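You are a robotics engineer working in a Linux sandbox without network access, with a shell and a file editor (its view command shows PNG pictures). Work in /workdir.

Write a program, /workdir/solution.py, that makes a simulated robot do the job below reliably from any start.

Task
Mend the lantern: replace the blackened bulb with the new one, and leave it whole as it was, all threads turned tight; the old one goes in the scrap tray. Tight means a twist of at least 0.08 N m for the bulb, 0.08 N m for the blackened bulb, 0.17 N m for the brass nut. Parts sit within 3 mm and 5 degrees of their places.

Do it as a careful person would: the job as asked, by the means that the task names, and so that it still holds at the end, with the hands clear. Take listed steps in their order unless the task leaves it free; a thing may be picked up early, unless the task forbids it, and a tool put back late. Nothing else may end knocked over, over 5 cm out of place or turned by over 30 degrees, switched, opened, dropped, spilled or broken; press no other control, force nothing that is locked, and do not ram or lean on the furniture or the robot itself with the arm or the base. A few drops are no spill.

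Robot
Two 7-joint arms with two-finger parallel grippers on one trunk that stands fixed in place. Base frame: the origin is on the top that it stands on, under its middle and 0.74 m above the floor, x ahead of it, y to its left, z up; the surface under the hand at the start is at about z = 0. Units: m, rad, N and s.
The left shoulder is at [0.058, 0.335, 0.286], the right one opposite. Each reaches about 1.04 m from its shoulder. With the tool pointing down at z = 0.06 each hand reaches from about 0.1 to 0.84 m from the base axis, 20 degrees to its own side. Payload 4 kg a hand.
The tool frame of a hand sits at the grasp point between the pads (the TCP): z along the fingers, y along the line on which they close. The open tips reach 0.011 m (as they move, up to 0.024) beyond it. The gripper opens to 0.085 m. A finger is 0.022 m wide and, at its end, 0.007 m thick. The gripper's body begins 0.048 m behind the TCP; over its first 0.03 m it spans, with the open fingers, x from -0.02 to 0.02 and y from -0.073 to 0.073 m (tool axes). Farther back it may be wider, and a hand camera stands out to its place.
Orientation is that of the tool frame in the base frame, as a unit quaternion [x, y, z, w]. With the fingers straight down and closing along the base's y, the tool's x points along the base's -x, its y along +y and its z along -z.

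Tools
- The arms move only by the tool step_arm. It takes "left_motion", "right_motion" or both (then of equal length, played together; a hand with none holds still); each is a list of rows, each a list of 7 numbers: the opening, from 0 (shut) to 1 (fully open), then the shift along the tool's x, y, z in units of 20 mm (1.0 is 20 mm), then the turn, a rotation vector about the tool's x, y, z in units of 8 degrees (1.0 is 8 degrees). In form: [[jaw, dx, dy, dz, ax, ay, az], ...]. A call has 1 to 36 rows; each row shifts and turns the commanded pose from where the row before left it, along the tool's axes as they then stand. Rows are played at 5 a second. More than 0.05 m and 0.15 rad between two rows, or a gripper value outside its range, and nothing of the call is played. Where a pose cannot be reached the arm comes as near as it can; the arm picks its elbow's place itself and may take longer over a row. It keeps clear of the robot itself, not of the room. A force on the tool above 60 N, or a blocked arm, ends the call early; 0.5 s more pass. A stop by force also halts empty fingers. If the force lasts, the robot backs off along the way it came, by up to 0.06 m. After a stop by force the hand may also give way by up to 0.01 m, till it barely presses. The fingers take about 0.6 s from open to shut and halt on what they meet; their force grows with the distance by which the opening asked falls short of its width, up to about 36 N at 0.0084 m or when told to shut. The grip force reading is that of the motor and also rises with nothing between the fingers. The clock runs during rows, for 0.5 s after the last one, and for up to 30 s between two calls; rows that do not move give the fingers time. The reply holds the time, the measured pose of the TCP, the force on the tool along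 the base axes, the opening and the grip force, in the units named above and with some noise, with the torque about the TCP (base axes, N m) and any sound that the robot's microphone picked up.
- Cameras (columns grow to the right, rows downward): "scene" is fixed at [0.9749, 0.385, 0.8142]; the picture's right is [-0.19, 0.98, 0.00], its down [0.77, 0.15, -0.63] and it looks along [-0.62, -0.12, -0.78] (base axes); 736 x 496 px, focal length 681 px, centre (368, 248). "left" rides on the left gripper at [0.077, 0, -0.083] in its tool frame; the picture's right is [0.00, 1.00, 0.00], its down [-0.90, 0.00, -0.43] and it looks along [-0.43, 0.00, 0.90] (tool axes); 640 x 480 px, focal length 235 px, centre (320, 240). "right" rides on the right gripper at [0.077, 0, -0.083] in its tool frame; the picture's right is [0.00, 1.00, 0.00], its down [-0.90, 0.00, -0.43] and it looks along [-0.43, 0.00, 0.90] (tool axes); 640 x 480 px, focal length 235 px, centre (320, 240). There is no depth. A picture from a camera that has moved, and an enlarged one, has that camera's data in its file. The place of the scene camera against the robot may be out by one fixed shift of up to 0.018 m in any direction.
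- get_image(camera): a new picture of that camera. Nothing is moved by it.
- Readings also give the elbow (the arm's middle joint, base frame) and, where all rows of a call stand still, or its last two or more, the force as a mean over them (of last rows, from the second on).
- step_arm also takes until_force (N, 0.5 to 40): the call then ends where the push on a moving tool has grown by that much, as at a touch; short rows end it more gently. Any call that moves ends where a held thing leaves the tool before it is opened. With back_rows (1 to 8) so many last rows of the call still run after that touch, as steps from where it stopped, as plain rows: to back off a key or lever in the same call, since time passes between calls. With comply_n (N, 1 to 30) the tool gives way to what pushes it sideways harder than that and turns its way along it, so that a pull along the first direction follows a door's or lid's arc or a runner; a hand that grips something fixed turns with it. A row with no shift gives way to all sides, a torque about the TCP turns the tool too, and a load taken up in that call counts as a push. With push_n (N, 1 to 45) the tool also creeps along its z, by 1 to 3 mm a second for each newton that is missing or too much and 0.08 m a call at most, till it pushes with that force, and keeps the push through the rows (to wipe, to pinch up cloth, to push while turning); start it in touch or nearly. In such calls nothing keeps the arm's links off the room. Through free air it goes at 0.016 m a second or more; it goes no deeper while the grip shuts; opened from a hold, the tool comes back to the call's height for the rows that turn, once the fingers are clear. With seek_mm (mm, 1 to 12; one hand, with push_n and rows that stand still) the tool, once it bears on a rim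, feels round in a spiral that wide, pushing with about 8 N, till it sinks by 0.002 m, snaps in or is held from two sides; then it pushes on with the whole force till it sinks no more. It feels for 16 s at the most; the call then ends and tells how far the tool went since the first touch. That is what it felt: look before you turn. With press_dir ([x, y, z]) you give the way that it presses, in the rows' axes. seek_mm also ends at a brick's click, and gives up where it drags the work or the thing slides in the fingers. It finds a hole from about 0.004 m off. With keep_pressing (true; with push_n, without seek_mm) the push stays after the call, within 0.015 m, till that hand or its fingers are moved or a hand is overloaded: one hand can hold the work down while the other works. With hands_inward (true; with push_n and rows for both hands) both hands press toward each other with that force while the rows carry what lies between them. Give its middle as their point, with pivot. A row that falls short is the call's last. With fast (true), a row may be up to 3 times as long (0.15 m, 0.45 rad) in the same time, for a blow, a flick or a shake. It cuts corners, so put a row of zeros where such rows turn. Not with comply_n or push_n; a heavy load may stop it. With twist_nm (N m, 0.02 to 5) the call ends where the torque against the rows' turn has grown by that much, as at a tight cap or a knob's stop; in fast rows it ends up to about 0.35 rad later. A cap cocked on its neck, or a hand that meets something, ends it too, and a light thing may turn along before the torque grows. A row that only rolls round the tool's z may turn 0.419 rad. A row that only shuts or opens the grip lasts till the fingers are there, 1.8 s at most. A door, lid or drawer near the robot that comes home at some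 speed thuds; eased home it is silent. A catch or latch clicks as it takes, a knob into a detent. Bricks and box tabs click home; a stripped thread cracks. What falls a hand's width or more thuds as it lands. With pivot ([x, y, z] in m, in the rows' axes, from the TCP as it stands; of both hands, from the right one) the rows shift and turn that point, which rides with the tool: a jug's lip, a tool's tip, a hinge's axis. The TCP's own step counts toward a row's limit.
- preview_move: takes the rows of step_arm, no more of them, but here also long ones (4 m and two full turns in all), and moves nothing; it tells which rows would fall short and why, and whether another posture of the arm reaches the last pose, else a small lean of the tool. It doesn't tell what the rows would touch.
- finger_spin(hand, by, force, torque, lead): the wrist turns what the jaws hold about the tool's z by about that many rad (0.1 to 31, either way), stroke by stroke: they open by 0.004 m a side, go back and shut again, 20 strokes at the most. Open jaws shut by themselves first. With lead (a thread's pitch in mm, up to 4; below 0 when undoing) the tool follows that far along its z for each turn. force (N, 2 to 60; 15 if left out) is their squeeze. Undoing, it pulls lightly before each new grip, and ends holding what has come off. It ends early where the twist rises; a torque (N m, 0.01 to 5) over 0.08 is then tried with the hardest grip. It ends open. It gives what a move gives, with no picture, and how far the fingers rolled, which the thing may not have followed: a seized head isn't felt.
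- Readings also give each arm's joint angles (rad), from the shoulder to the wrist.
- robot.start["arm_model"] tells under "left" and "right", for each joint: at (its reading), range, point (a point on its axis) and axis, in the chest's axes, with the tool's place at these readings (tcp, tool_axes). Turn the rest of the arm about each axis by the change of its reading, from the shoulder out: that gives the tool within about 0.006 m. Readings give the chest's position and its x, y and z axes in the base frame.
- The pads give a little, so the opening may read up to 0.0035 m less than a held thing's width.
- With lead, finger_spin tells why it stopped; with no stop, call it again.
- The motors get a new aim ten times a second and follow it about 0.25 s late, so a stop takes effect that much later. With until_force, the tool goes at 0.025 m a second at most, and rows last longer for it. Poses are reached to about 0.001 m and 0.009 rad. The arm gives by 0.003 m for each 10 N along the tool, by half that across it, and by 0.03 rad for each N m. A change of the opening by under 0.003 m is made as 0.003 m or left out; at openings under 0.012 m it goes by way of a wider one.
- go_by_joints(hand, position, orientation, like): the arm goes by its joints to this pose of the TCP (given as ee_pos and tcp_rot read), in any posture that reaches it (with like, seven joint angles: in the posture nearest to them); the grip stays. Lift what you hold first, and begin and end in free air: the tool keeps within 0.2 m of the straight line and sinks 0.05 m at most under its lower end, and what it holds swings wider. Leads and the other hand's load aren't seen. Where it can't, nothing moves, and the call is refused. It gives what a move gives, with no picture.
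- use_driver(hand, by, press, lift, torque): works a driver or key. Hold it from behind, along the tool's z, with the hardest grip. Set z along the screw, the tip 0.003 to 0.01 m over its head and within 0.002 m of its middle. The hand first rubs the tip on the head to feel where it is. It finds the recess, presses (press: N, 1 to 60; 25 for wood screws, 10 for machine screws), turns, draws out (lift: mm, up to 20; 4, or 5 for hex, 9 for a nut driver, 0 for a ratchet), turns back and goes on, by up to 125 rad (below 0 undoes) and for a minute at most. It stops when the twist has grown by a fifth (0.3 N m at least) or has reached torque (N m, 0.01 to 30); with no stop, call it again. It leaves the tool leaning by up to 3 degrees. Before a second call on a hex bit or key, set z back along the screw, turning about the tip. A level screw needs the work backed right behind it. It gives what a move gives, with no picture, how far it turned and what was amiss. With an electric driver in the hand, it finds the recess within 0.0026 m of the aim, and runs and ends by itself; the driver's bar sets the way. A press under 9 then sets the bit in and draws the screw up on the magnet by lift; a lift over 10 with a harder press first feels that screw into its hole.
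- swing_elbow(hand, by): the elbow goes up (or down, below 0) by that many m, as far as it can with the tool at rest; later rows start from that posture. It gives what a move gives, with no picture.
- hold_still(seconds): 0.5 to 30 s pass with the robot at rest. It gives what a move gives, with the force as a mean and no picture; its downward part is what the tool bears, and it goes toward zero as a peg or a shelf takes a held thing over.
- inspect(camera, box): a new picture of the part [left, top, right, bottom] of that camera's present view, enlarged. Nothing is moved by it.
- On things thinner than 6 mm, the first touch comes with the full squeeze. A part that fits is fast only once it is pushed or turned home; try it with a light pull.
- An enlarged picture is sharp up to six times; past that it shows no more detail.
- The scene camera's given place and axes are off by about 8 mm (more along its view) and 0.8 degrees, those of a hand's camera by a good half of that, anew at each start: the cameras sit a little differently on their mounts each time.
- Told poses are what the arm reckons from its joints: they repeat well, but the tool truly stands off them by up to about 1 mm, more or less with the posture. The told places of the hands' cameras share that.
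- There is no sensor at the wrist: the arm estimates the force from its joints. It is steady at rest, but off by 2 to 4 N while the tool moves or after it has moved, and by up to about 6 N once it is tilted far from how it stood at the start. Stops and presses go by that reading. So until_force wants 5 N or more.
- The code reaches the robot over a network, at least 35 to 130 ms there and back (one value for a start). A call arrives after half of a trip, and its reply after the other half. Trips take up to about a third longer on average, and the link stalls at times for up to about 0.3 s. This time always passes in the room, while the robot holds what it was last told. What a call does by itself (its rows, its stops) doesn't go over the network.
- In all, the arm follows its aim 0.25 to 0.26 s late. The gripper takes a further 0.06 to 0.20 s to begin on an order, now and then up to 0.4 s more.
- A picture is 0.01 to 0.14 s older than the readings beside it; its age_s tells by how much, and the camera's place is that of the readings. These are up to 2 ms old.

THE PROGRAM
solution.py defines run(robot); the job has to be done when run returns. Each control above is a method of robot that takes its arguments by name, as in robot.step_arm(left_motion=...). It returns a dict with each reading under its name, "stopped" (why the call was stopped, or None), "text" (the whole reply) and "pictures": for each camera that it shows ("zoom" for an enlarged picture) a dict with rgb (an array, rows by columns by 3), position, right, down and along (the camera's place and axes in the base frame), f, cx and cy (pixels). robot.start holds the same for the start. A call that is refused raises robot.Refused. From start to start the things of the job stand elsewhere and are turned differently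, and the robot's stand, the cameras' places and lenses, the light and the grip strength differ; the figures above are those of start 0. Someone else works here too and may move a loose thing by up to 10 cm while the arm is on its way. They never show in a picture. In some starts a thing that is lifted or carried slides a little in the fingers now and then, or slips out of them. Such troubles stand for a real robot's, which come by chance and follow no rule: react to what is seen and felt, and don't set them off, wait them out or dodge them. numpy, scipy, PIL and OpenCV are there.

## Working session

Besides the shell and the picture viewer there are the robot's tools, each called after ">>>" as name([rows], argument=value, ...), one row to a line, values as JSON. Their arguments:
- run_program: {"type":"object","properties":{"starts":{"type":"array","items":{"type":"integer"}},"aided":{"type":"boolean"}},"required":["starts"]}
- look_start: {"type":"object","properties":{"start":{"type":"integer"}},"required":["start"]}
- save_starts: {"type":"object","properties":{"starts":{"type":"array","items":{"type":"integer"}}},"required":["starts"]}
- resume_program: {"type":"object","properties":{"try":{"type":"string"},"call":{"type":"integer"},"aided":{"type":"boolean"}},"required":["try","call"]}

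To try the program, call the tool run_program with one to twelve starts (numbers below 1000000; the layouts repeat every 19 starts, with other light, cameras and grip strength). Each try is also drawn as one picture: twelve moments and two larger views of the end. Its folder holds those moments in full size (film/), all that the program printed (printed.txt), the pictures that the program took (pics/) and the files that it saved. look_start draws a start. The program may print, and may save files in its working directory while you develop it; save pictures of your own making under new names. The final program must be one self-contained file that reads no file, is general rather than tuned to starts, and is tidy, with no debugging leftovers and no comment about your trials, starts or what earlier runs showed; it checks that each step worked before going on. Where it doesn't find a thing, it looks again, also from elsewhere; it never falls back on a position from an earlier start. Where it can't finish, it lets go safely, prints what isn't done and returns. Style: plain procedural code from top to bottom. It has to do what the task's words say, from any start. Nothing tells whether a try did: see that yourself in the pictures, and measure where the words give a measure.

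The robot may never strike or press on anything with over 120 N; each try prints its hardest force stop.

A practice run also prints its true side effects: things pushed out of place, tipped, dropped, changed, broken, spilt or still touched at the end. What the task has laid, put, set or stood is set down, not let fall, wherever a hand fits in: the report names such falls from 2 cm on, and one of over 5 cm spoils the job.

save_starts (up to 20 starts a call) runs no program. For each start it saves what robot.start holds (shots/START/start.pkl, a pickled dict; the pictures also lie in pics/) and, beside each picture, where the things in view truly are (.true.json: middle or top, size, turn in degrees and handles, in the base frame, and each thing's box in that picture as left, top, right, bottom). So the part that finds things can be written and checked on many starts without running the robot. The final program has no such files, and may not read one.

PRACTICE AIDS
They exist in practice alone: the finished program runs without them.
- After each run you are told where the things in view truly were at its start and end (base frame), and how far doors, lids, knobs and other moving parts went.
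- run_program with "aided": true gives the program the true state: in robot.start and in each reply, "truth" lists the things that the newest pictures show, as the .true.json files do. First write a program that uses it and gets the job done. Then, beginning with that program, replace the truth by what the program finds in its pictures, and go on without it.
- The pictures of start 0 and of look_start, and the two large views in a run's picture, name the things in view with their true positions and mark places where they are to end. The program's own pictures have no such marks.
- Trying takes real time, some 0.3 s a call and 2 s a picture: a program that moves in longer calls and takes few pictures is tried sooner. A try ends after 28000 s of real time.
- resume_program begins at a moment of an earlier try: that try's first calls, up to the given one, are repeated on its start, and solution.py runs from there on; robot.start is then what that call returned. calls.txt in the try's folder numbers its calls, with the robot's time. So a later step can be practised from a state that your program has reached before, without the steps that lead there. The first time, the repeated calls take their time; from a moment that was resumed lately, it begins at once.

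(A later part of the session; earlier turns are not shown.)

```bash
cd /workdir && cat src/30_finders.py src/50_common.py
```

```text
# ---------------------------------------------------------------- finding things in a picture

def dishes_in(view, middle, reach):
    """Places where a dark round dish with brass on it may stand, the likeliest first."""
    cell = 0.005
    grid = level_grid(middle, reach, DISH_TOP, cell)
    colours = colours_at(view, grid)
    dark = brightness(colours) < 0.62 * np.percentile(brightness(view["rgb"]), 70)
    rim = disc(0.112, cell) - disc(0.05, cell, 0.112)
    around = disc(0.17, cell) - disc(0.135, cell, 0.17)
    brass = share(is_brass(colours), disc(0.085, cell)) > 0.003
    return peaks(share(dark, rim) - share(dark, around) + 0.2 * brass, grid, 0.3, 0.1, 3)


def nuts_in(view, middle, reach):
    """Middle and radius of each nut's top face as it shows at the level of middle, the nearest first."""
    cell = 0.001
    grid = level_grid(middle, reach + 0.02, middle[2], cell)
    colours = colours_at(view, grid, 0.7)
    brass = is_brass(colours)
    if not brass.any():
        return []
    face = np.where(brass, np.minimum(1, yellowness(colours) / np.percentile(yellowness(colours)[brass], 40)), 0)
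    score = share(face, disc(0.012, cell) - disc(0.004, cell, 0.012)) - share(face, disc(0.02, cell) - disc(0.014, cell, 0.02))
    fits = [fit_circle(view, place, NUT_RADIUS, yellowness, 0.003) for place in peaks(score, grid, 0.4, 0.02, 4)]
    return sorted(((place, radius) for place, radius, seen in fits
                   if seen > 0.5 and abs(radius / NUT_RADIUS - 1) < 0.2 and gap(place, middle) < reach),
                  key=lambda fit: gap(fit[0], middle))


def solve_mount(sightings, nuts):
    """The camera's mount and the nuts' places that best explain where the nuts were sighted, and the misfit."""
    def misses(x):
        tops = [at_height(x[6 + 2 * i:], NUT_TOP) for i in (0, 1)]
        errors = [(project(mounted(picture, x[:6]), tops[i]) - pixel) / picture["f"]
                  * np.linalg.norm(tops[i] - picture["position"]) / 0.0004 for picture, i, pixel in sightings]
        return np.concatenate(errors + [x[:3] / 0.004, x[3:6] / 0.006, [(gap(*tops) - 2 * STUD_RADIUS) / 0.0002]])

    x = least_squares(misses, np.r_[np.zeros(6), nuts[0][:2], nuts[1][:2]], loss="soft_l1", f_scale=2, x_scale=0.001).x
    return x[:6], [at_height(x[6:], NUT_TOP), at_height(x[8:], NUT_TOP)], np.median(np.abs(misses(x))) * 0.0004


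def bare_table_in(view, grid):
    colours = against_table(view, grid, 1.0)
    level = brightness(colours)
    smooth = np.hypot(*np.gradient(level)) < 0.035
    return smooth & (level > 0.75) & (level < 1.4) & (np.abs(warmth(colours)) < 0.06) & (gap(grid, view["place"]) < 0.42)


def wooden_things_in(view, middle, reach):
    """Patches that show wood both at the table's level and at the height of the bulb's block."""
    grid = level_grid(middle, reach, 0.0, 0.002)
    wood = gap(grid, view["place"]) < 0.45
    for z in (0.002, BLOCK_TOP - 0.004):
        colours = against_table(view, grid + z * UP)
        wood &= (warmth(colours) > 0.3) & ~is_red(colours)
    return patches(cv2.morphologyEx(wood.astype(np.uint8), cv2.MORPH_OPEN, np.ones((5, 5))), grid, 0.001)


def tray_in(view, middle, reach):
    """The corners of the red tray's rim, if all of it shows."""
    grid = level_grid(middle, reach, TRAY_TOP, 0.002)
    for patch in patches(is_red(against_table(view, grid)), grid, 0.012):
        frame = cv2.minAreaRect(patch[:, :2].astype(np.float32))
        if np.abs(np.sort(frame[1]) - [0.12, 0.16]).max() < 0.02:
            return np.array([at_height(corner, TRAY_TOP) for corner in cv2.boxPoints(frame)], float)
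    return None


def holds_bulb(view, tray):
    """Whether something as large as a bulb hides the red floor of the tray with these corners."""
    steps = np.linspace(0.1, 0.9, 60)[:, None]
    colours = colours_at(view, tray[0] + steps[:, None] * (tray[1] - tray[0]) + steps * (tray[3] - tray[0]))
    return np.mean(colours[..., 0] < 1.4 * colours[..., 1]) > 0.05


def leaflet_in(views, lantern):
    """The leaning leaflet as a flight of slabs, from the edge that it stands on."""
    grid = level_grid(lantern, 0.45, 0.0, 0.003)
    paper = np.zeros(grid.shape[:2], np.uint8)
    for view in views:
        colours = against_table(view, grid, 0.7)
        tint = np.nan_to_num(warmth(colours))
        seen = (tint > 0.05) & (tint < 0.2) & (brightness(colours) > 0.7) & (gap(grid, lantern) < 0.45)
        paper |= cv2.morphologyEx(seen.astype(np.uint8), cv2.MORPH_OPEN, np.ones((3, 3)))
    for patch in patches(cv2.morphologyEx(paper, cv2.MORPH_CLOSE, np.ones((7, 7))), grid, 0.01)[:1]:
        hull = cv2.approxPolyDP(cv2.convexHull(patch[:, :2].astype(np.float32)), 0.006, True)[:, 0]
        corners = [at_height(corner, 0.0) for corner in hull]
        edges = [(a, b) for a, b in zip(corners, corners[1:] + corners[:1]) if np.cross(b - a, lantern - a)[2] < 0]
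        if edges:
            a, b = max(edges, key=lambda edge: gap(*edge))
            along = (b - a) / gap(a, b)
            spare, back = max(0.01, LEAFLET_LENGTH - gap(a, b)), np.cross(UP, along)
            return [([end + depth * back for end in (a - spare * along, b + spare * along)
                      for depth in (step * LEAFLET_DEPTH / 10, LEAFLET_DEPTH + 0.02)], (step + 1) * LEAFLET_TOP / 10)
                    for step in range(10)]
    return []


def white_things_in(view, middle, reach):
    """Places where something white and as small as the bulb's glass lies, the likeliest first."""
    cell = 0.002
    grid = level_grid(middle, reach + 0.05, BULB_RADIUS, cell)
    white = np.nan_to_num(against_table(view, grid).min(-1), nan=1.0)
    score = share(white, disc(0.011, cell)) - np.maximum(1, share(np.maximum(white, 1), disc(0.046, cell) - disc(0.036, cell, 0.046)))
    return peaks(score * (gap(grid, middle) < reach), grid, 0.08, 0.05, 4)


def thread_in(view, glass, heading):
    """How strongly ribs of the bulb's pitch show beyond this end of its glass."""
    steps, sides = np.arange(0.031, 0.05, 0.0003), np.linspace(-0.008, 0.008, 9)[:, None, None] * unit(heading + np.pi / 2)
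    slopes = np.gradient(brightness(colours_at(view, glass + steps[:, None] * unit(heading) + sides, 1.0)), axis=1)
    return np.abs(np.nan_to_num(slopes) @ (np.hanning(len(steps)) * np.exp(2j * np.pi * steps / BULB_PITCH))).mean()


def bulb_in(view, middle):
    """The middle of the lying bulb's glass, by the best fit of its outline, and the heading from its base to its tip."""
    cell = 0.0005
    grid, local = level_grid(middle, 0.055, middle[2], cell), level_grid(np.zeros(3), 0.032, 0.0, cell)
    slopes = np.gradient(np.nan_to_num(brightness(against_table(view, grid, 1.0)), nan=1.0))
    edges = slopes / np.maximum(np.hypot(*slopes), 0.05)
    fits = []
    for heading in np.radians(np.arange(0, 360, 2)):
        radii = np.interp(local @ unit(heading), GLASS_ALONG, GLASS_RADII, left=0, right=0)
        outline = np.gradient(ndimage.gaussian_filter(1.0 * (np.abs(local @ unit(heading + np.pi / 2)) < radii), 0.8))
        score = sum(cv2.filter2D(edge, -1, part) for edge, part in zip(edges, outline)) / np.hypot(*outline).sum()
        score *= gap(grid, middle) < 0.022
        fits.append((score.max(), grid.reshape(-1, 3)[score.argmax()], heading))
    fits.sort(key=lambda fit: -fit[0])
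    for score, glass, heading in fits[:30]:
        if score > 0.35 and thread_in(view, glass, heading + np.pi) > 3 * thread_in(view, glass, heading):
            return glass, heading
    return None


def cage_in(view, middle, reach):
    """The middle of the cage's foot, at the level of middle, and the heading of its tabs."""
    cell = 0.0015
    grid = level_grid(middle, reach + 0.095, middle[2], cell)
    dark = brightness(against_table(view, grid)) < 0.6
    local = level_grid(np.zeros(3), 0.095, 0.0, cell)
    ring = share(dark, disc(0.044, cell, 0.095) - disc(0.037, cell, 0.095))
    best, found = 0.95, None
    for heading in np.radians(np.arange(0, 180, 4)):
        along, across = np.abs(local @ unit(heading)), np.abs(local @ unit(heading + np.pi / 2))
        tabs = (along > 0.045) & (along < 0.077) & (across < 0.009)
        beside = (along > 0.056) & (along < 0.09) & (across < 0.026) & ((across > 0.014) | (along > 0.082))
        score = (0.5 * ring + share(dark, 1.0 * tabs) - share(dark, 1.0 * beside)) * (gap(grid, middle) < reach)
        if score.max() > best:
            best, found = score.max(), (grid.reshape(-1, 3)[score.argmax()], heading)
    return found


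def tab_holes_in(view, middle, heading):
    """The holes of both tabs, seen against the table; their known distance gives their height."""
    holes = []
    for guess in (middle + side * STUD_RADIUS * unit(heading) for side in (1, -1)):
        grid = level_grid(guess, 0.009, middle[2], 0.0002)
        level = np.nan_to_num(brightness(colours_at(view, grid, 1.0)))
        near = level[gap(grid, guess) < 0.006]
        light = level > (np.percentile(near, 25) + np.percentile(near, 93)) / 2
        spots = [patch.mean(0) for patch in patches(light, grid, 0.000012) if np.ptp(patch, axis=0).max() < 2.6 * TAB_HOLE]
        if not spots:
            return None
        holes.append(min(spots, key=lambda spot: gap(spot, guess)))
    return [view["place"] + (hole - view["place"]) * 2 * STUD_RADIUS / gap(*holes) for hole in holes]


def globes_in(view, middle, reach):
    """Middles of faint round outlines as wide as the globe, at the level of middle, the likeliest first."""
    cell = 0.001
    grid = level_grid(middle, reach + 0.035, middle[2], cell)
    level = ndimage.gaussian_filter(np.nan_to_num(brightness(against_table(view, grid, 1.0)), nan=1.0), 0.8)
    slopes = np.gradient(level)
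    rim = disc(GLOBE_RADIUS + 0.001, cell) - disc(GLOBE_RADIUS - 0.001, cell, GLOBE_RADIUS + 0.001)
    outward = (np.indices(rim.shape) - len(rim) // 2) * cell / GLOBE_RADIUS
    score = sum(cv2.filter2D(slope / np.maximum(np.hypot(*slopes), 0.008), -1, way * rim / rim.sum())
                for slope, way in zip(slopes, outward))
    return peaks(score * (gap(grid, middle) < reach), grid, 0.25, 0.03, 3)


# ---------------------------------------------------------------- holding and placing

def grip(hand, opening, width, load):
    """Shut on a thing of this width; load is the room it takes up, in the tool's frame."""
    if not -0.004 < set_opening(hand, opening) - width < 0.007:
        raise Slipped(f"the {hand} hand missed its grip")
    state["load"][hand] = [load]


def let_go(hand, opening):
    state["load"][hand] = []
    set_opening(hand, opening)


def close_in(hand, place, axes):
    """Bring the open fingers down round a thing."""
    move(hand, at_height(place, pose(hand)[0][2]), axes)
    if move(hand, place, axes, until_force=8) and pose(hand)[0][2] > place[2] + 0.003:
        rise(hand, 0.03)
        raise Slipped(f"the {hand} hand came down on something")


def feel_down(hand, depth):
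    """Sink gently till something is touched; the tool's height there."""
    if not rise(hand, -depth, longest=0.002, until_force=6):
        raise Misfit(f"the {hand} hand felt nothing under it")
    return pose(hand)[0][2]


def move_exactly(hand, place, axes):
    for _ in range(3):
        if gap(pose(hand)[0], place) > 0.0003:
            move(hand, place, axes)


def lower_into(hand, place, axes, rim, spacing):
    """Lower the held thing, which may have slid down in the fingers, into its seat; while it lands on the rim, try round about.

    The search goes widest along the pads, for that is the way in which a thing swings between them.
    """
    def land(offset):
        over = min(landings, default=place[2] + 0.008) + rim + 0.003
        rise(hand, over - pose(hand)[0][2], longest=0.005)
        move_exactly(hand, at_height(place + offset, over), axes)
        return feel_down(hand, over - place[2] + 0.012)

    if move(hand, place + (rim + 0.011) * UP, axes, until_force=8):
        raise Misfit("a part catches on the way to its seat")
    across = unit(heading_of(axes[:, 1]))
    steps = sorted(((a + b % 2 / 2, 0.87 * b) for a in range(-5, 5) for b in range(-2, 3)), key=lambda s: np.hypot(s[0], 2 * s[1]))
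    offsets = [spacing * (a * np.cross(across, UP) + b * across) for a, b in steps[:13]]
    landings = []
    for offset in offsets:
        landings.append(land(offset))
        if min(landings) < place[2] + 0.45 * rim or np.ptp(landings) > 0.6 * rim:
            if landings[-1] < min(landings) + 0.3 * rim or land(offsets[np.argmin(landings)]) < min(landings) + 0.3 * rim:
                return
    raise Misfit("a part does not go into its seat")


def with_retries(step, *arguments):
    """Do a step, and begin it anew each time that a grip fails."""
    for _ in range(8):
        try:
            return step(*arguments)
        except Slipped as slip:
            print(f"Trying again: {slip}.")
            command("hold_still", seconds=1.0)
    raise Trouble("a grip fails again and again")


def roomy(hand, poses, opening, without=(), margins=(0.02, 0.01, 0.004, 0.0)):
    """Those poses at which the hand touches nothing, the ones with most room first."""
    poses, points, found = list(poses), hand_points(opening), []
    for margin in margins:
        heights = height_map(margin, without)
        clear = [headroom(heights, hand, points, *each) > 0.002 for each in poses]
        found += [each for each, ok in zip(poses, clear) if ok]
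        poses = [each for each, ok in zip(poses, clear) if not ok]
    return found


def look_from_above(hand, middle, z, reach=None):
    """Look with the camera as nearly straight over middle as the arm gets, and the tool at the height z."""
    attitudes = [attitude(heading, lean) for lean in LEANS[:2] for heading in easy_headings(hand, middle, 12)]
    poses = [(at_height(middle - axes @ HAND_CAMERA, z), axes) for axes in attitudes]
    try:
        travel_to_any(hand, roomy(hand, poses, state["opening"][hand], margins=[0.012]))
    except NoWay:
        travel_to_any(hand, roomy(hand, upright_poses(hand, within_reach(hand, at_height(middle, z))), state["opening"][hand]))
    return look(hand, None if reach is None else middle, reach)


def places_to_try(hand, spot, guesses_in):
    """Where a thing was last, and then wherever something like it shows in wider looks."""
    yield spot
    ahead = unit(heading_of(spot - shoulder(hand)))
    for out, z, reach in ((0.05, 0.28, 0.14), (-0.04, 0.24, 0.14), (0.09, 0.34, 0.3)):
        yield from guesses_in(look_from_above(hand, spot + out * ahead, z, reach + 0.07), spot, reach)


def find(hand, name, spot, guesses_in, sight):
    """Where a loose thing is, as sighted from close over it."""
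    for guess in places_to_try(hand, spot, guesses_in):
        try:
            for _ in range(3):
                before, guess = guess, sight(hand, guess)
                if gap(guess, before) < 0.008:
                    return guess
        except (NoWay, Slipped):
            continue
    raise Trouble(f"{name} is not to be seen")


def near_robot(points):
    """Which points lie by an arm's stand or under the hand that waits."""
    stands = np.minimum(gap(points, shoulder("left")), gap(points, shoulder("right")))
    return (stands < 0.06) | (gap(points, waiting_place(state["helper"])) < 0.1)


def parking_spots(hand, radius):
    """Places with this much bare table round them and out of the way of the work, the best first."""
    grid, bare = state["table"]
    columns, rows = map_cells(grid.reshape(-1, 3)).T
    free = bare & ~near_robot(grid) & (height_map(0.008)[rows, columns] == 0).reshape(bare.shape)
    room, away = ndimage.distance_transform_edt(free) * MAP_CELL - radius, gap(grid, shoulder(hand))
    score = 1 + 5 * np.minimum(room, 0.035) + np.minimum(gap(grid, state["lantern"]), 0.28) - 0.5 * away
    for spot in state["spots"].values():
        score += np.minimum(gap(grid, spot), 0.2)
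    return peaks(score * (room > 0) * (away > 0.3) * (away < 0.67), grid, 0, 0.04, 8)


def waiting_place(hand):
    """High up and drawn in, on the side where the hand began."""
    bearing = heading_of(state["robot"].start[f"{hand}_ee_pos"] - shoulder(hand))
    return at_height(shoulder(hand) + 0.32 * unit(bearing), 0.38)


def withdraw(hand):
    travel_to_any(hand, upright_poses(hand, waiting_place(hand)))


def step_aside(hand):
    """Stretch the arm out low along the table, so that the other hand can work close by its shoulder."""
    turn = np.radians(-20 if hand == "right" else 20)
    bearings = [state["outward"] + each for each in (turn, 2 * turn, 0.0)]
    travel_to_any(hand, [(at_height(shoulder(hand) + 0.62 * unit(each), 0.22), attitude(each + np.pi)) for each in bearings])


def take_turn(hand):
    """Make this hand the one that works at the lantern."""
    if state["working"] != hand:
        (withdraw if hand == state["main"] else step_aside)(state["working"])
        state["working"] = hand


def lantern_stands(stage):
    state["stage"] = stage
    state["things"]["lantern"] = [(circle(state["lantern"], radius), top) for radius, top in STAGES[stage]]


def over_lantern(hand):
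    return gap(pose(hand)[0], state["lantern"]) < 0.06


# ---------------------------------------------------------------- getting to know the table

def find_lantern():
    """Choose the hand that does most of the work and bring it over the lantern."""
    for hand in ("left", "right"):
        try_travel(hand, within_reach(hand, at_height(pose(hand)[0], 0.36)), pose(hand)[1])
    for _ in range(2):
        scene = mounted(command("get_image", camera="scene")["pictures"]["scene"], np.zeros(6))
        for guess in dishes_in(scene, np.array([0.3, 0.0, 0.0]), 0.8):
            hand, other = sorted(("left", "right"), key=lambda each: gap(shoulder(each), guess))
            state.update(main=hand, working=hand, helper=other)
            withdraw(other)
            for turn in np.radians([150, 90, 210, 270]):
                axes = attitude(heading_of(guess - shoulder(hand)) + turn)
                if not try_travel(hand, within_reach(hand, at_height(guess, 0.35)), axes):
                    continue
                guess = (dishes_in(look(hand), guess, 0.35) or [guess])[0]
                middle = at_height(guess, NUT_TOP)
                tops = [top for top, _ in nuts_in(look(hand, middle, 0.12), middle, 0.1)]
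                if len(tops) == 2 and abs(gap(*tops) - 2 * STUD_RADIUS) < 0.012:
                    return note_lantern(tops)
    raise Trouble("the lantern is not to be seen")


def note_lantern(tops):
    state["tops"] = sorted(tops, key=np.linalg.norm)
    state["lantern"] = at_height(np.mean(tops, axis=0), 0.0)
    state["outward"] = heading_of(state["tops"][1] - state["tops"][0])
    state["things"]["dish"] = [(circle(state["lantern"], DISH_RADIUS + 0.001), DISH_TOP),
                               (circle(state["lantern"], 0.088), NUT_TOP)]
    lantern_stands("cage")


def calibrate(hand):
    """Sight both nuts from several sides and heights to learn how the hand's camera sits."""
    middle, sightings = at_height(state["lantern"], NUT_TOP), []
    for z, turn in ((0.34, 90), (0.24, 90), (0.24, 180), (0.24, 270), (0.34, 270), (0.28, 225), (0.28, 135), (0.3, 45)):
        if len(sightings) < 9 and try_travel(hand, within_reach(hand, at_height(middle, z)), attitude(state["outward"] + np.radians(turn))):
            view = look(hand, middle, 0.1)
            for index, top in enumerate(state["tops"]):
                sightings += [(view, index, project(view, seen)) for seen, _ in nuts_in(view, top, 0.025)[:1]]
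    if len(sightings) >= 6:
        state["mount"][hand], tops, misfit = solve_mount(sightings, state["tops"])
        if misfit < 0.0006:
            return tops
    raise Trouble(f"the {hand} camera does not see the nuts well enough")


def survey():
    """Map the bare table and what stands on it, looking from more places until tray and new bulb are found."""
    hand, lantern, outward = state["main"], state["lantern"], state["outward"]
    views = []
    for out, aside, turn in ((0, 0, 270), (0, 0, 90), (0.33, 0, 90), (0.33, 0, 270), (0.2, -0.15, 180), (0.45, 0.1, 180)):
        place = within_reach(hand, at_height(lantern + out * unit(outward) + aside * unit(outward + np.pi / 2), 0.35))
        if try_travel(hand, place, attitude(outward + np.radians(turn))):
            views.append(look(hand))
        if len(views) >= 3 and note_table(views):
            return
    raise Trouble("the tray or the new bulb is not to be seen")


def note_table(views):
    """Note what these pictures show of the table; true if the tray and the new bulb are among it."""
    lantern = state["lantern"]
    grid = level_grid(lantern, 0.7, 0.0, MAP_CELL)
    bare = np.any([bare_table_in(view, grid) for view in views], axis=0)
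    labels, _ = ndimage.label(~bare)
    state["table"] = grid, bare | (np.bincount(labels.ravel())[labels] * MAP_CELL ** 2 < 0.0004)
    state["things"]["leaflet"] = leaflet_in(views, lantern)
    state["things"]["wood"] = [(patch, BLOCK_TOP) for view in views for patch in wooden_things_in(view, lantern, 0.55)]
    trays = [tray for tray in (tray_in(view, lantern, 0.6) for view in views) if tray is not None]
    whites = [spot for view in views[::-1] for spot in bulbs_in(view, lantern, 0.55)]
    if trays and whites:
        note_tray(trays[-1])
        note_spot("bulb", whites[0])
    return bool(trays and whites)


def note_tray(corners):
    state["tray"] = corners
    state["things"]["tray"] = [(corners[[i - 1, i]], TRAY_TOP) for i in range(4)]


def note_spot(name, spot):
    radius, top = ON_TABLE[name]
    state["spots"][name] = at_height(spot, 0.0)
    state["things"][name] = [(circle(spot, radius), top)]


def forget_spot(name):
    state["spots"].pop(name, None)
    state["things"].pop(name, None)


def on_open_table(spot):
    """Whether there is table about this spot, and neither the leaflet nor the robot on it."""
    grid, bare = state["table"]
    column, row = map_cells([spot])[0]
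    covered = height_map(0.01, ["dish", "wood", "tray", *state["spots"]])[row, column] > 0
    return bare[gap(grid, spot) < 0.07].mean() > 0.1 and not covered and not near_robot(spot)


def bulbs_in(view, middle, reach):
    return filter(on_open_table, white_things_in(view, middle, reach))


def prepare():
    find_lantern()
    note_lantern(calibrate(state["main"]))
    survey()
    state["nuts"] = [plan_nut(top) for top in state["tops"]]
```

```bash
cd /workdir && cat src/60_nuts.py
```

```text
# ---------------------------------------------------------------- the nuts

def stance(top, heading):
    """The leaning pose whose fingertips hold the nut with this top, beside the cage."""
    axes = attitude(heading, NUT_LEAN)
    return top - 0.005 * UP - NUT_DEPTH * axes[:, 2], axes


def plan_nut(top):
    """The hand that turns a nut, the headings it sweeps between, and where the nut waits on the dish."""
    outward = heading_of(top - state["lantern"])
    for hand in (state["main"], state["helper"]):
        bearing = heading_of(top - shoulder(hand))
        for side in sorted((1, -1), key=lambda each: np.cos(outward + each * NUT_SWEEP[1:].mean() - bearing)):
            nearest, near, far = outward + side * NUT_SWEEP
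            if all(arm_spans(hand, *stance(top, heading)) for heading in (near, far)):
                waiting = at_height(state["lantern"] + 0.074 * unit(outward + side * np.radians(38)), NUT_TOP - TAB_THICKNESS)
                return dict(hand=hand, stud=top, nearest=nearest, near=near, far=far, waiting=waiting, radius=NUT_RADIUS, height=0.0)
    raise Trouble("a nut is out of reach")


def see_nut(nut, guess, reach=0.01):
    """The nut's top as the hand sees it near a guess; its size in the picture gives its distance."""
    for _ in range(2):
        view = look(nut["hand"], guess, reach + 0.018)
        for top, radius in nuts_in(view, guess, reach):
            return view["place"] + (top - view["place"]) * nut["radius"] / radius, top, radius
    raise Slipped("a nut is not where it should be")


def on_stud(nut):
    return nut["stud"] + nut["height"] * UP


def measure_nut(nut):
    """How far the nut stands over its tight place."""
    keep_elbow_up(nut["hand"])
    move(nut["hand"], *stance(on_stud(nut), nut["far"]), NUT_CLEAR)
    top = see_nut(nut, on_stud(nut))[0]
    if gap(top, nut["stud"]) > 0.003:
        raise Slipped("a nut is off its stud")
    nut["height"] = float(np.clip(top[2] - NUT_TOP, 0, NUT_THREAD))
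    return top[2] - NUT_TOP


def stroke_nut(nut, way, count):
    """Turn the nut by gripping, sweeping and going back open; way is 1 to undo it and -1 to do it up."""
    hand, headings = nut["hand"], np.linspace(*sorted((nut["near"], nut["far"]))[::way], 4)
    sweep = [stance(on_stud(nut), heading) for heading in headings]
    stroke = [(*each, NUT_GRIP) for each in sweep] + [(*each, NUT_CLEAR) for each in sweep[::-1]]
    for first in range(0, count, 4):
        move(hand, *sweep[0], NUT_CLEAR)
        follow(hand, stroke * min(4, count - first), start=sweep[0])


def roll_nut(nut, way, count):
    """Spin the loose nut by drawing one pad along it and the other one back, a sixth of a turn at most each time."""
    hand, heading = nut["hand"], (2 * nut["near"] + nut["far"]) / 3
    place, axes = stance(on_stud(nut), heading)
    out, aside = unit(heading), 0.0034 * way * unit(heading + np.pi / 2)
    corners = [(0.009, -1), (0.003, -1), (-0.003, -1), (-0.003, 1), (0.003, 1), (0.009, 1)]
    loop, home = [(place + a * out + b * aside, axes, NUT_ROLL) for a, b in corners], place + 0.009 * out
    move(hand, place, axes, NUT_CLEAR)
    for first in range(0, count, 5):
        move(hand, home, axes, NUT_ROLL)
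        follow(hand, loop * min(5, count - first) + [(home, axes, NUT_ROLL)], start=(home, axes))
    move(hand, place, axes, NUT_CLEAR)


def note_hold(nut, top):
    place, axes = pose(nut["hand"])
    nut["held"] = axes.T @ (top - place)


def grip_nut(nut, top):
    note_hold(nut, top)
    grip(nut["hand"], NUT_SQUEEZE, 2 * NUT_RADIUS, lattice((-0.013, -0.013, 0.012), (0.013, 0.013, 0.032)))


def held_top(nut):
    place, axes = pose(nut["hand"])
    return place + axes @ nut["held"]


def lifts_off(nut):
    """Pull lightly at the held nut; if it is still on its thread, let it go."""
    hand = nut["hand"]
    start = pose(hand)[0]
    if not rise(hand, 0.005, longest=0.0013, until_force=8) and pose(hand)[0][2] > start[2] + 0.003:
        return True
    let_go(hand, NUT_CLEAR)
    del nut["lying"]
    return False


def reach_round_nut(nut):
    """Bring the open fingers down round the nut on its stud."""
    hand = nut["hand"]
    let_go(hand, NUT_CLEAR)
    travel(hand, *stance(on_stud(nut), nut["far"]), above=0.03)
    close_in(hand, *stance(see_nut(nut, on_stud(nut))[1], nut["far"]))


def undo_nut(nut):
    """Turn the nut off its thread; it ends in the fingers just over its stud, or lies loose there."""
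    hand = nut["hand"]
    if not state["mount"][hand].any():
        nut["stud"] = min(calibrate(hand), key=lambda top: gap(top, nut["stud"]))
    reach_round_nut(nut)
    if nut["height"] == 0:
        _, nut["stud"], nut["radius"] = see_nut(nut, nut["stud"])
    stroke_nut(nut, 1, 4)
    measure_nut(nut)
    for _ in range(4):
        if nut["height"] < NUT_THREAD - 0.002:
            roll_nut(nut, 1, int(5.5 * (NUT_THREAD - 0.001 - nut["height"]) / NUT_PITCH))
            measure_nut(nut)
    for _ in range(12):
        stroke_nut(nut, 1, int(np.clip(16 * (NUT_THREAD - nut["height"]) / NUT_PITCH + 2, 4, 32)))
        nut["lying"] = on_stud(nut)
        measure_nut(nut)
        move(hand, *stance(on_stud(nut), nut["far"]))
        grip_nut(nut, on_stud(nut))
        if lifts_off(nut):
            return
    raise Trouble("a nut does not come off")


def stance_at(nut, top):
    """The deepest grip on the nut anywhere on the dish, with the hand beside what stands in its middle and over the stud."""
    hand, outward = nut["hand"], heading_of(top - state["lantern"])
    side = np.copysign(1, wrap((nut["near"] + nut["far"]) / 2 - outward))
    heights, points, grips = height_map(0.0, ["dish"]), hand_points(NUT_CLEAR), []
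    for heading in outward + side * np.radians([21, -21, 0, 32, -32, 42, -42, 63, -63, 90, -90]):
        for shift in (0.0, 0.0035, 0.007):
            place, axes = stance(top + shift * unit(heading), heading)
            x, y, z = axes.T @ (at_height(nut["stud"], STUD_TOP) - place)
            lift = max(0.0, tip_reach(NUT_CLEAR) + 0.001 - z) if abs(x) < 0.015 and 0.012 < abs(y) < 0.029 else 0.0
            if arm_spans(hand, place, axes) and headroom(heights, hand, points, place + lift * UP, axes) >= 0:
                grips.append((lift + 0.3 * shift, (place + lift * UP, axes)))
    if not grips:
        raise NoWay("a nut lies out of reach")
    return min(grips, key=lambda each: each[0])[1]


def fetch_nut(nut):
    """Find the loose nut and take hold of it."""
    def guesses_in(view, middle, reach):
        return [top for top, _ in nuts_in(view, middle, reach) if gap(top, other.get("lying", other["stud"])) > NUT_RADIUS]

    def sight(_, guess):
        travel(hand, *stance_at(nut, guess), above=0.025)
        return see_nut(nut, guess, 0.02)[0]

    hand, other = nut["hand"], next(each for each in state["nuts"] if each is not nut)
    let_go(hand, NUT_CLEAR)
    nut["lying"] = find(hand, "a nut", nut["lying"], guesses_in, sight)
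    if nut["lying"][2] < nut["waiting"][2] - 0.0025:
        raise Trouble("a nut has fallen over")
    close_in(hand, *stance_at(nut, nut["lying"]))
    grip_nut(nut, nut["lying"])
    if gap(nut["lying"], nut["stud"]) < 0.003 and not lifts_off(nut):
        raise Slipped("a nut is on its thread")


def carry_nut(nut, goal, heading):
    """Take the held nut to just above a place for its top, no higher than the stud makes it necessary."""
    hand = nut["hand"]
    first, way = heading_and_swing(pose(hand)[1])[0], []
    for top, turn in zip(np.linspace(held_top(nut), goal, 6), np.linspace(0, wrap(heading - first), 6)):
        least = NUT_TOP + np.interp(gap(top, nut["stud"]), (0.012, 0.04), (NUT_THREAD + 0.006, 0.002))
        axes = attitude(first + turn, NUT_LEAN)
        way.append((at_height(top, max(least, top[2] + 0.002)) - axes @ nut["held"], axes, NUT_SQUEEZE))
    try:
        if gap(held_top(nut), goal) < 0.06:
            follow(hand, way, longest=0.005)
        else:
            travel(hand, *way[-1][:2])
    finally:
        nut["lying"] = at_height(held_top(nut), NUT_TOP)


def park_nut(nut):
    """Lay the held nut on the dish."""
    hand = nut["hand"]
    carry_nut(nut, nut["waiting"], heading_and_swing(stance_at(nut, nut["waiting"])[1])[0])
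    feel_down(hand, 0.015)
    let_go(hand, NUT_CLEAR)
    rise(hand, 0.03)
    nut["lying"] = see_nut(nut, nut["waiting"])[0]


def clear_dish():
    """See that both nuts still lie out of the way, and lay back one that has been moved."""
    middle = at_height(state["lantern"], NUT_TOP - TAB_THICKNESS)
    take_turn(state["main"])
    tops = [top for top, _ in nuts_in(look_from_above(state["main"], middle, 0.24, DISH_RADIUS), middle, DISH_RADIUS)]
    strays = [top for top in tops if all(gap(top, nut["waiting"]) > 0.008 for nut in state["nuts"])]
    for nut in state["nuts"]:
        if strays and all(gap(top, nut["waiting"]) > 0.008 for top in tops):
            nut["lying"] = min(strays, key=lambda top: gap(top, nut["lying"]))
            take_turn(nut["hand"])
            fetch_nut(nut)
            park_nut(nut)
    take_turn(state["main"])


def set_on_stud(nut):
    """Lower the held nut, aiming anew from each picture, till it shows right on its stud; if it has slid far, lay it back."""
    hand = nut["hand"]
    carry_nut(nut, on_stud(nut), nut["far"])
    for _ in range(5):
        top = see_nut(nut, held_top(nut), 0.014)[0]
        if np.linalg.norm(top - held_top(nut)) > 0.0045:
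            break
        move_exactly(hand, pose(hand)[0] + on_stud(nut) - top + 0.006 * UP, attitude(nut["far"], NUT_LEAN))
        feel_down(hand, 0.015)
        if np.linalg.norm(see_nut(nut, on_stud(nut))[0] - on_stud(nut)) < 0.0016:
            return
        rise(hand, 0.006, longest=0.002)
    note_hold(nut, see_nut(nut, held_top(nut), 0.014)[0] - 0.004 * UP)
    park_nut(nut)
    raise Misfit("a nut does not go onto its stud")


def start_nut(nut):
    """Fetch the nut from the dish and turn it till it has taken its thread."""
    fetch_nut(nut)
    nut["height"] = NUT_THREAD
    set_on_stud(nut)
    let_go(nut["hand"], NUT_CLEAR)
    for _ in range(4):
        stroke_nut(nut, -1, 12)
        if measure_nut(nut) < NUT_THREAD - 0.001:
            del nut["lying"]
            return
    raise Slipped("a nut does not take its thread")


def tighten_nut(nut):
    """Stroke on until the twist keeps coming. Only a nut's flats take much of it, so each sweep is wide and is finished."""
    hand, ends = nut["hand"], sorted((nut["nearest"], nut["far"]), reverse=True)
    sweep = [(*stance(on_stud(nut), heading), NUT_SQUEEZE) for heading in np.linspace(*ends, 9)]
    felt = []
    for _ in range(40):
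        move(hand, *sweep[0][:2], NUT_CLEAR)
        felt.append(follow(hand, sweep, start=sweep[0][:2], twist_nm=0.24))
        if felt[-1]:
            follow(hand, sweep[-1:], start=stance(on_stud(nut), heading_and_swing(pose(hand)[1])[0]))
        set_opening(hand, NUT_CLEAR)
        if sum(felt[-7:]) == 6:
            return
    raise Trouble("a nut does not get tight")


def do_up_nut(nut):
    for _ in range(5):
        roll_nut(nut, -1, int(7 * nut["height"] / NUT_PITCH) + 2)
        if measure_nut(nut) < 0.0005:
            break
    tighten_nut(nut)
    if measure_nut(nut) > 0.002:
        raise Trouble("a nut jams above its seat")
    rise(nut["hand"], 0.04)


def take_off_nut(index):
    nut = state["nuts"][index]
    take_turn(nut["hand"])
    (fetch_nut if "lying" in nut else undo_nut)(nut)
    park_nut(nut)


def put_back_nut(index):
    nut = state["nuts"][index]
    take_turn(nut["hand"])
    (start_nut if "lying" in nut else reach_round_nut)(nut)
    do_up_nut(nut)
```

```bash
cd /workdir && cat src/70_parts.py src/90_run.py
```

```text
# ---------------------------------------------------------------- the cage and the globe

def grips_on(name, foot, headings, leans=LEANS[:1]):
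    """Poses that hold the upright cage or globe with its foot at this place."""
    attitudes = [attitude(heading, lean) for lean in leans for heading in headings]
    return [(foot + COVERS[name]["height"] * UP - COVERS[name]["depth"] * axes[:, 2], axes) for axes in attitudes]


def foot_of(hand, name):
    """Where the foot of the held cage or globe is."""
    place, axes = pose(hand)
    return place + COVERS[name]["depth"] * axes[:, 2] - COVERS[name]["height"] * UP


def reach_over(hand, name, spot, headings, above):
    """Travel to a height over a grip on the cage or the globe on the table, and return that grip."""
    poses = grips_on(name, at_height(spot, 0.0), headings, LEANS)
    return travel_to_any(hand, roomy(hand, poses, COVERS[name]["clear"], [name], [0.01, 0.004, 0.0]), above)


def grip_cover(hand, name):
    cover = COVERS[name]
    room = lattice((*np.negative(cover["foot"]), 0.0), (*cover["foot"], cover["height"])) @ turned([0.0, lean_of(hand), 0.0])
    grip(hand, cover["shut"], cover["width"], room + cover["depth"] * UP)
    forget_spot(name)


def leave(hand, name):
    """Open the hand, and note that the cage or the globe now stands under it."""
    let_go(hand, COVERS[name]["clear"])
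    if over_lantern(hand):
        lantern_stands(name)
    else:
        note_spot(name, foot_of(hand, name))
        state["headings"][name] = heading_and_swing(pose(hand)[1])[0]
    rise(hand, 0.05)


def set_aside(hand, name):
    """Lift the held cage or globe off and stand it on the table; where it slips out over the table, it stays."""
    lean = lean_of(hand)
    try:
        if over_lantern(hand):
            if rise(hand, 0.018, longest=0.003, until_force=15):
                raise Trouble(f"the {name} sticks")
            rise(hand, 0.17 - foot_of(hand, name)[2], longest=0.015)
            lantern_stands(COVERS[name]["under"])
        spots = parking_spots(hand, ON_TABLE[name][0] + 0.008)
        poses = [each for spot in spots for each in grips_on(name, spot, easy_headings(hand, spot, 4), [lean])]
        travel_to_any(hand, roomy(hand, poses, COVERS[name]["clear"], margins=[0.012]), above=CLEARANCE)
        feel_down(hand, CLEARANCE + 0.015)
    except Slipped:
        if over_lantern(hand):
            leave(hand, name)
            raise
    leave(hand, name)


def lift_cage(hand, turns):
    """Bring the knob to the middle between wide fingers, slide down it, and set the cage aside."""
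    let_go(hand, FULL_OPENING)
    poses = grips_on("cage", at_height(state["lantern"], DISH_FLOOR), state["outward"] + np.radians(turns))
    place, axes = travel_to_any(hand, poses, above=0.03)
    close_in(hand, place + 0.008 * UP, axes)
    set_opening(hand, COVERS["cage"]["width"] + 0.005)
    move(hand, place, axes, until_force=8)
    grip_cover(hand, "cage")
    set_aside(hand, "cage")


def take_off_cage():
    take_turn(state["main"])
    try:
        lift_cage(state["main"], (90, 270))
    except Slipped:
        # A cage that has fallen back may lean on its studs, and it leans across its tabs.
        lift_cage(state["main"], (180, 0))
        state["headings"]["cage"] += np.pi / 2


def take_off_globe():
    hand, seat = state["main"], at_height(state["lantern"], DISH_FLOOR)
    let_go(hand, COVERS["globe"]["clear"])
    close_in(hand, *travel_to_any(hand, grips_on("globe", seat, easy_headings(hand, seat, 4)), above=0.05))
    grip_cover(hand, "globe")
    set_aside(hand, "globe")


def sight_globe(hand, guess):
    """The middle of the standing globe's shoulder; only from straight above is its outline a full circle."""
    view = look_from_above(hand, guess, 0.16, 0.08)
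    fits = [fit_circle(view, each, GLOBE_RADIUS, lambda colours: -brightness(colours), 0.003) for each in globes_in(view, guess, 0.04)]
    for middle, radius, seen in sorted(fits, key=lambda fit: -fit[2])[:1]:
        if gap(middle, guess) > 0.008 or (seen > 0.5 and abs(radius - GLOBE_RADIUS) < 0.0015):
            note_spot("globe", middle)
            return middle
    raise Slipped("the globe is not where it should be")


def put_back_globe():
    hand, seat = state["main"], at_height(state["lantern"], DISH_FLOOR)
    if state["stage"] == "globe":
        take_off_globe()
    clear_dish()
    let_go(hand, COVERS["globe"]["clear"])
    top = find(hand, "the globe", at_height(state["spots"]["globe"], GLOBE_SHOULDER), globes_in, sight_globe)
    place, axes = reach_over(hand, "globe", top, easy_headings(hand, top, 12), 0.05)
    view = look(hand, top, 0.06)
    if not any(gap(seen, top) < 0.007 for level in (top, at_height(top, 0.002)) for seen in globes_in(view, level, 0.04)):
        raise Slipped("the globe has been moved")
    close_in(hand, place, axes)
    grip_cover(hand, "globe")
    poses = grips_on("globe", seat, easy_headings(hand, seat, 4), [lean_of(hand)])
    try:
        rise(hand, 0.02, longest=0.004)
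        lower_into(hand, *travel_to_any(hand, poses, above=0.115), 0.006, 0.002)
    except Slipped as slip:
        (set_aside if isinstance(slip, Misfit) else leave)(hand, "globe")
        raise
    leave(hand, "globe")


def note_tabs(tabs):
    """Note the heading, next to the last one, from which the fingers close along the cage's tabs."""
    state["headings"]["cage"] += wrap(2 * (tabs + np.pi / 2 - state["headings"]["cage"])) / 2


def cages_in(view, middle, reach):
    for place, tabs in filter(None, [cage_in(view, middle, reach)]):
        note_tabs(tabs)
        yield place


def sight_cage(hand, guess):
    """The middle of the standing cage's foot, from the holes that show on both sides of the hand."""
    for _ in range(2):
        reach_over(hand, "cage", guess, state["headings"]["cage"] + np.array([0.0, np.pi]), 0.038)
        view = look(hand, guess, 0.105)
        found = cage_in(view, guess, 0.02)
        if not found:
            break
        holes = tab_holes_in(view, *found)
        guess, tabs = (at_height(np.mean(holes, axis=0), guess[2]), heading_of(holes[1] - holes[0])) if holes else found
        note_tabs(tabs)
        note_spot("cage", guess)
        if holes:
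            return guess
    raise Slipped("the cage is not where it should be")


def cage_in_hand(hand):
    """Where the middle of the held cage's foot is in the tool's frame, and how its tabs are turned there."""
    place, axes = pose(hand)
    guess = foot_of(hand, "cage") + TAB_THICKNESS / 2 * UP
    view = look(hand, guess, 0.095)
    found = cage_in(view, guess, 0.015)
    holes = found and tab_holes_in(view, *found)
    if not holes:
        raise Misfit("the cage does not hang as it should")
    twist = wrap(2 * (heading_of(holes[1] - holes[0]) - heading_of(axes[:, 1]))) / 2
    return axes.T @ (np.mean(holes, axis=0) - place), twist


def put_back_cage():
    hand, seat = state["main"], at_height(state["lantern"], DISH_FLOOR + TAB_THICKNESS / 2)
    if state["stage"] == "cage":
        take_off_cage()
    clear_dish()
    let_go(hand, COVERS["cage"]["clear"])
    spot = find(hand, "the cage", at_height(state["spots"]["cage"], TAB_THICKNESS / 2), cages_in, sight_cage)
    close_in(hand, *reach_over(hand, "cage", spot, state["headings"]["cage"] + np.array([0.0, np.pi]), 0.03))
    grip_cover(hand, "cage")
    try:
        rise(hand, 0.02, longest=0.004)
        foot, twist = cage_in_hand(hand)
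        attitudes = [attitude(state["outward"] + turn - twist, lean_of(hand)) for turn in (np.pi / 2, -np.pi / 2)]
        lower_into(hand, *travel_to_any(hand, [(seat - axes @ foot, axes) for axes in attitudes], above=0.125), 0.012, 0.0014)
    except Slipped as slip:
        (set_aside if isinstance(slip, Misfit) else leave)(hand, "cage")
        raise
    leave(hand, "cage")


# ---------------------------------------------------------------- the bulbs

def grip_upright_bulb(hand):
    grip(hand, BULB_GRIP, 2 * BULB_RADIUS, lattice((-0.015, -0.015, 0.0), (0.015, 0.015, BULB_HOLD)))


def spin_bulb(hand, foot, way, outcome, **options):
    """Turn the bulb in the socket, in (way 1) or out (way -1), till the wrist tells of this outcome; the height of its foot.

    The strokes stay about the middle of the wrist's range, so that the arm keeps its posture.
    """
    place = at_height(state["lantern"], foot + BULB_HOLD)
    axes = attitude(heading_of(shoulder(hand) - place) + way * BULB_STROKE / 2)
    let_go(hand, BULB_CLEAR + 0.004)
    close_in(hand, *travel_to_any(hand, [(place, axes)], above=0.04))
    for _ in range(24):
        grip_upright_bulb(hand)
        if outcome in command("finger_spin", hand=hand, by=way * BULB_STROKE, lead=way * 1000 * BULB_PITCH, **options)["text"]:
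            return foot
        foot = np.clip(foot - way * BULB_PITCH * BULB_STROKE / (2 * np.pi), BULB_SEATED, BULB_LOOSE)
        let_go(hand, BULB_CLEAR + 0.004)
        move(hand, at_height(place, foot + BULB_HOLD), axes)
    raise Trouble("a bulb turns without end in the socket")


def unscrew_old_bulb(hand):
    spin_bulb(hand, BULB_SEATED, -1, "still held")
    grip_upright_bulb(hand)
    if rise(hand, 0.025, longest=0.004, until_force=12):
        raise Trouble("the blackened bulb sticks in the socket")
    lantern_stands("socket")


def find_tray(hand):
    for z in (0.2, 0.3, 0.3):
        view = look_from_above(hand, state["tray"].mean(0), z)
        tray = tray_in(view, state["tray"].mean(0), 0.3)
        if tray is not None:
            note_tray(tray)
            return view
    raise Trouble("the tray is not to be seen")


def tray_poses(hand):
    """Poses that hold the bulb aslant with its foot on the tray's floor, those with most room about the wrist first."""
    poses = []
    for heading in np.radians(np.arange(0, 360, 15)):
        foot = at_height(state["tray"].mean(0) - 0.04 * unit(heading), TRAY_FLOOR + 0.004)
        poses += [(foot - BULB_HOLD * axes[:, 2], axes) for axes in (attitude(heading, TRAY_LEAN), attitude(heading + np.pi, -TRAY_LEAN))]
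    heights, points = height_map(0.06, ["tray"]), hand_points(BULB_CLEAR)
    return sorted(roomy(hand, poses, BULB_CLEAR), key=lambda each: -round(headroom(heights, hand, points[points[:, 2] < -0.08], *each), 2))


def lay_in_tray(hand):
    find_tray(hand)
    place, _ = travel_to_any(hand, tray_poses(hand), above=0.03)
    move(hand, place, longest=0.003, until_force=6)
    let_go(hand, BULB_CLEAR)
    rise(hand, 0.06)


def scrap_old_bulb():
    hand = state["main"]
    unscrew_old_bulb(hand)
    try:
        lay_in_tray(hand)
    except Slipped:
        let_go(hand, BULB_CLEAR)
        if over_lantern(hand):
            lantern_stands("bulb")
            raise
    if not holds_bulb(find_tray(hand), state["tray"]):
        raise Trouble("the blackened bulb is not in the tray")


def sight_bulb(hand, guess):
    """The middle of the lying bulb's glass, measured from straight above; the heading of its tip is noted."""
    found = bulb_in(look_from_above(hand, guess, 0.13, 0.075), guess)
    if not found:
        raise Slipped("the new bulb is not where it should be")
    glass, state["headings"]["bulb"] = found
    note_spot("bulb", glass)
    return glass


def bulb_grips(hand, glass, heading, slants, rolls):
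    """Free poses that take the lying bulb by its glass; a slant is a side for the camera and a lean toward the tip."""
    points, poses = np.vstack([hand_points(BULB_CLEAR), hand_points(2 * BULB_RADIUS)]), []
    for roll in np.radians(rolls):
        for side, lean in slants:
            axes = turned(roll * unit(heading)) @ attitude(heading + np.pi * (side < 0), side * np.radians(lean))
            place = glass - 0.003 * unit(heading) - (tip_reach(2 * BULB_RADIUS) - 0.008) * axes[:, 2]
            lift = max(0.0, 0.003 - (place + points @ axes.T)[:, 2].min()) / -axes[2, 2]
            if lift < 0.005 and arm_spans(hand, place, axes):
                poses.append((place - lift * axes[:, 2], axes))
    return roomy(hand, poses, BULB_CLEAR, ["bulb"])


def handy_grips(hand, glass, heading):
    """Grips from which the bulb can be stood in the socket with the hand clear of the dish."""
    return bulb_grips(hand, glass, heading, [(-1, 30), (1, 45), (1, 35)], [0, 10, -10])


def pick_new_bulb(hand):
    """Take hold of the lying bulb; where its foot is in the tool's frame, and the way to its tip."""
    let_go(hand, BULB_CLEAR)
    glass = find(hand, "the new bulb", at_height(state["spots"].get("bulb", pose(hand)[0]), BULB_RADIUS), bulbs_in, sight_bulb)
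    heading = state["headings"]["bulb"]
    try:
        place, axes = travel_to_any(hand, handy_grips(hand, glass, heading), above=0.04)
    except NoWay:
        slants = [(side, lean) for lean in (0, 15, -15, 30, -30, 45, -45) for side in (1, -1)]
        place, axes = travel_to_any(hand, bulb_grips(hand, glass, heading, slants, [0, 12, -12, 24, -24]), above=0.04)
    if not white_things_in(look(hand, glass, 0.06), glass, 0.012):
        raise Slipped("the new bulb has been moved")
    close_in(hand, place, axes)
    place, axes = pose(hand)
    foot = axes.T @ (glass - (BULB_LENGTH - BULB_GLASS / 2) * unit(heading) - place) * [1, 0, 1]
    way = axes.T @ unit(heading) * [1, 0, 1]
    ball = lattice((-0.012,) * 3, (0.012,) * 3)
    grip(hand, BULB_GRIP, 2 * BULB_RADIUS, np.vstack([ball + foot + s * way for s in (0.012, 0.04, 0.067)]))
    forget_spot("bulb")
    return foot, way


def lay_new_bulb(hand, lying, way):
    """Lay the held bulb on the table as it lay in this pose, but where and how it is easy to take."""
    poses = []
    for spot in parking_spots(hand, 0.06)[:4]:
        for heading in heading_of(spot - shoulder(hand)) + np.radians([45, -45, 0, 90, -90]):
            if any(strain(hand, *each) < 1 for each in handy_grips(hand, at_height(spot, BULB_RADIUS), heading)):
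                poses.append((at_height(spot, lying[0][2]), turned((heading - heading_of(lying[1] @ way)) * UP) @ lying[1]))
    travel_to_any(hand, roomy(hand, poses, BULB_CLEAR), above=CLEARANCE)
    feel_down(hand, CLEARANCE + 0.005)
    let_go(hand, BULB_CLEAR)
    note_spot("bulb", pose(hand)[0])
    rise(hand, 0.05)


def stand_new_bulb(hand):
    """Take the new bulb up, turn it upright and stand it in the socket."""
    seat = at_height(state["lantern"], BULB_LOOSE)
    foot, way = pick_new_bulb(hand)
    lying, width, lean = pose(hand), reading(hand, "gripper_width"), np.arctan2(way[0], -way[2])
    poses = [(seat - axes @ foot, axes) for axes in (attitude(heading, lean) for heading in easy_headings(hand, seat, 18))]
    try:
        rise(hand, 0.02, longest=0.004)
        if abs(lean) > np.radians(65):
            raise Misfit("the new bulb has to be laid where it is easier to take")
        place, axes = travel_to_any(hand, roomy(hand, poses, BULB_CLEAR, ["lantern"]), above=0.045)
        if reading(hand, "gripper_width") < width - 0.001:
            raise Misfit("the new bulb has slid in the fingers")
        lower_into(hand, place, axes, SOCKET_TOP - BULB_LOOSE, 0.002)
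    except Misfit:
        lay_new_bulb(hand, lying, way)
        raise
    except Slipped:
        if not over_lantern(hand):
            raise
    let_go(hand, BULB_CLEAR)
    rise(hand, 0.07)
    lantern_stands("bulb")


def fit_new_bulb():
    hand = state["main"]
    stand_new_bulb(hand)
    try:
        foot = spin_bulb(hand, BULB_LOOSE, 1, "torque asked for", torque=0.25)
    except Slipped:
        lantern_stands("socket")
        raise
    let_go(hand, BULB_CLEAR + 0.004)
    rise(hand, 0.05)
    if foot > BULB_SEATED + 0.006:
        raise Trouble("the new bulb jams above its seat")


# ---------------------------------------------------------------- the job

def stand_clear():
    """Set down whatever is still held, and take the hand away."""
    hand = state["working"]
    try:
        if state["load"][hand]:
            rise(hand, -pose(hand)[0][2], until_force=6)
        let_go(hand, min(FULL_OPENING, float(reading(hand, "gripper_width")) + 0.012))
        withdraw(hand)
    except (Trouble, state["robot"].Refused) as trouble:
        print(f"The {hand} hand may not be clear: {trouble}.")


def run(robot):
    hands = ("left", "right")
    state.update(robot=robot, now=dict(robot.start), things={}, spots={}, headings={}, working="left",
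                 load={hand: [] for hand in hands}, opening={hand: FULL_OPENING for hand in hands},
                 mount={hand: np.zeros(6) for hand in hands})
    to_do = [("finding the parts", prepare),
             ("taking off the near nut", take_off_nut, 0),
             ("taking off the far nut", take_off_nut, 1),
             ("taking off the cage", take_off_cage),
             ("taking off the globe", take_off_globe),
             ("laying the blackened bulb in the tray", scrap_old_bulb),
             ("screwing the new bulb tight", fit_new_bulb),
             ("putting back the globe", put_back_globe),
             ("putting back the cage", put_back_cage),
             ("screwing the far nut tight", put_back_nut, 1),
             ("screwing the near nut tight", put_back_nut, 0)]
    try:
        while to_do:
            with_retries(*to_do[0][1:])
            del to_do[0]
        print("The lantern is mended.")
    except (Trouble, robot.Refused) as trouble:
        print(f"Stopped: {trouble}. Not done: {', '.join(step[0] for step in to_do)}.")
    stand_clear()
```

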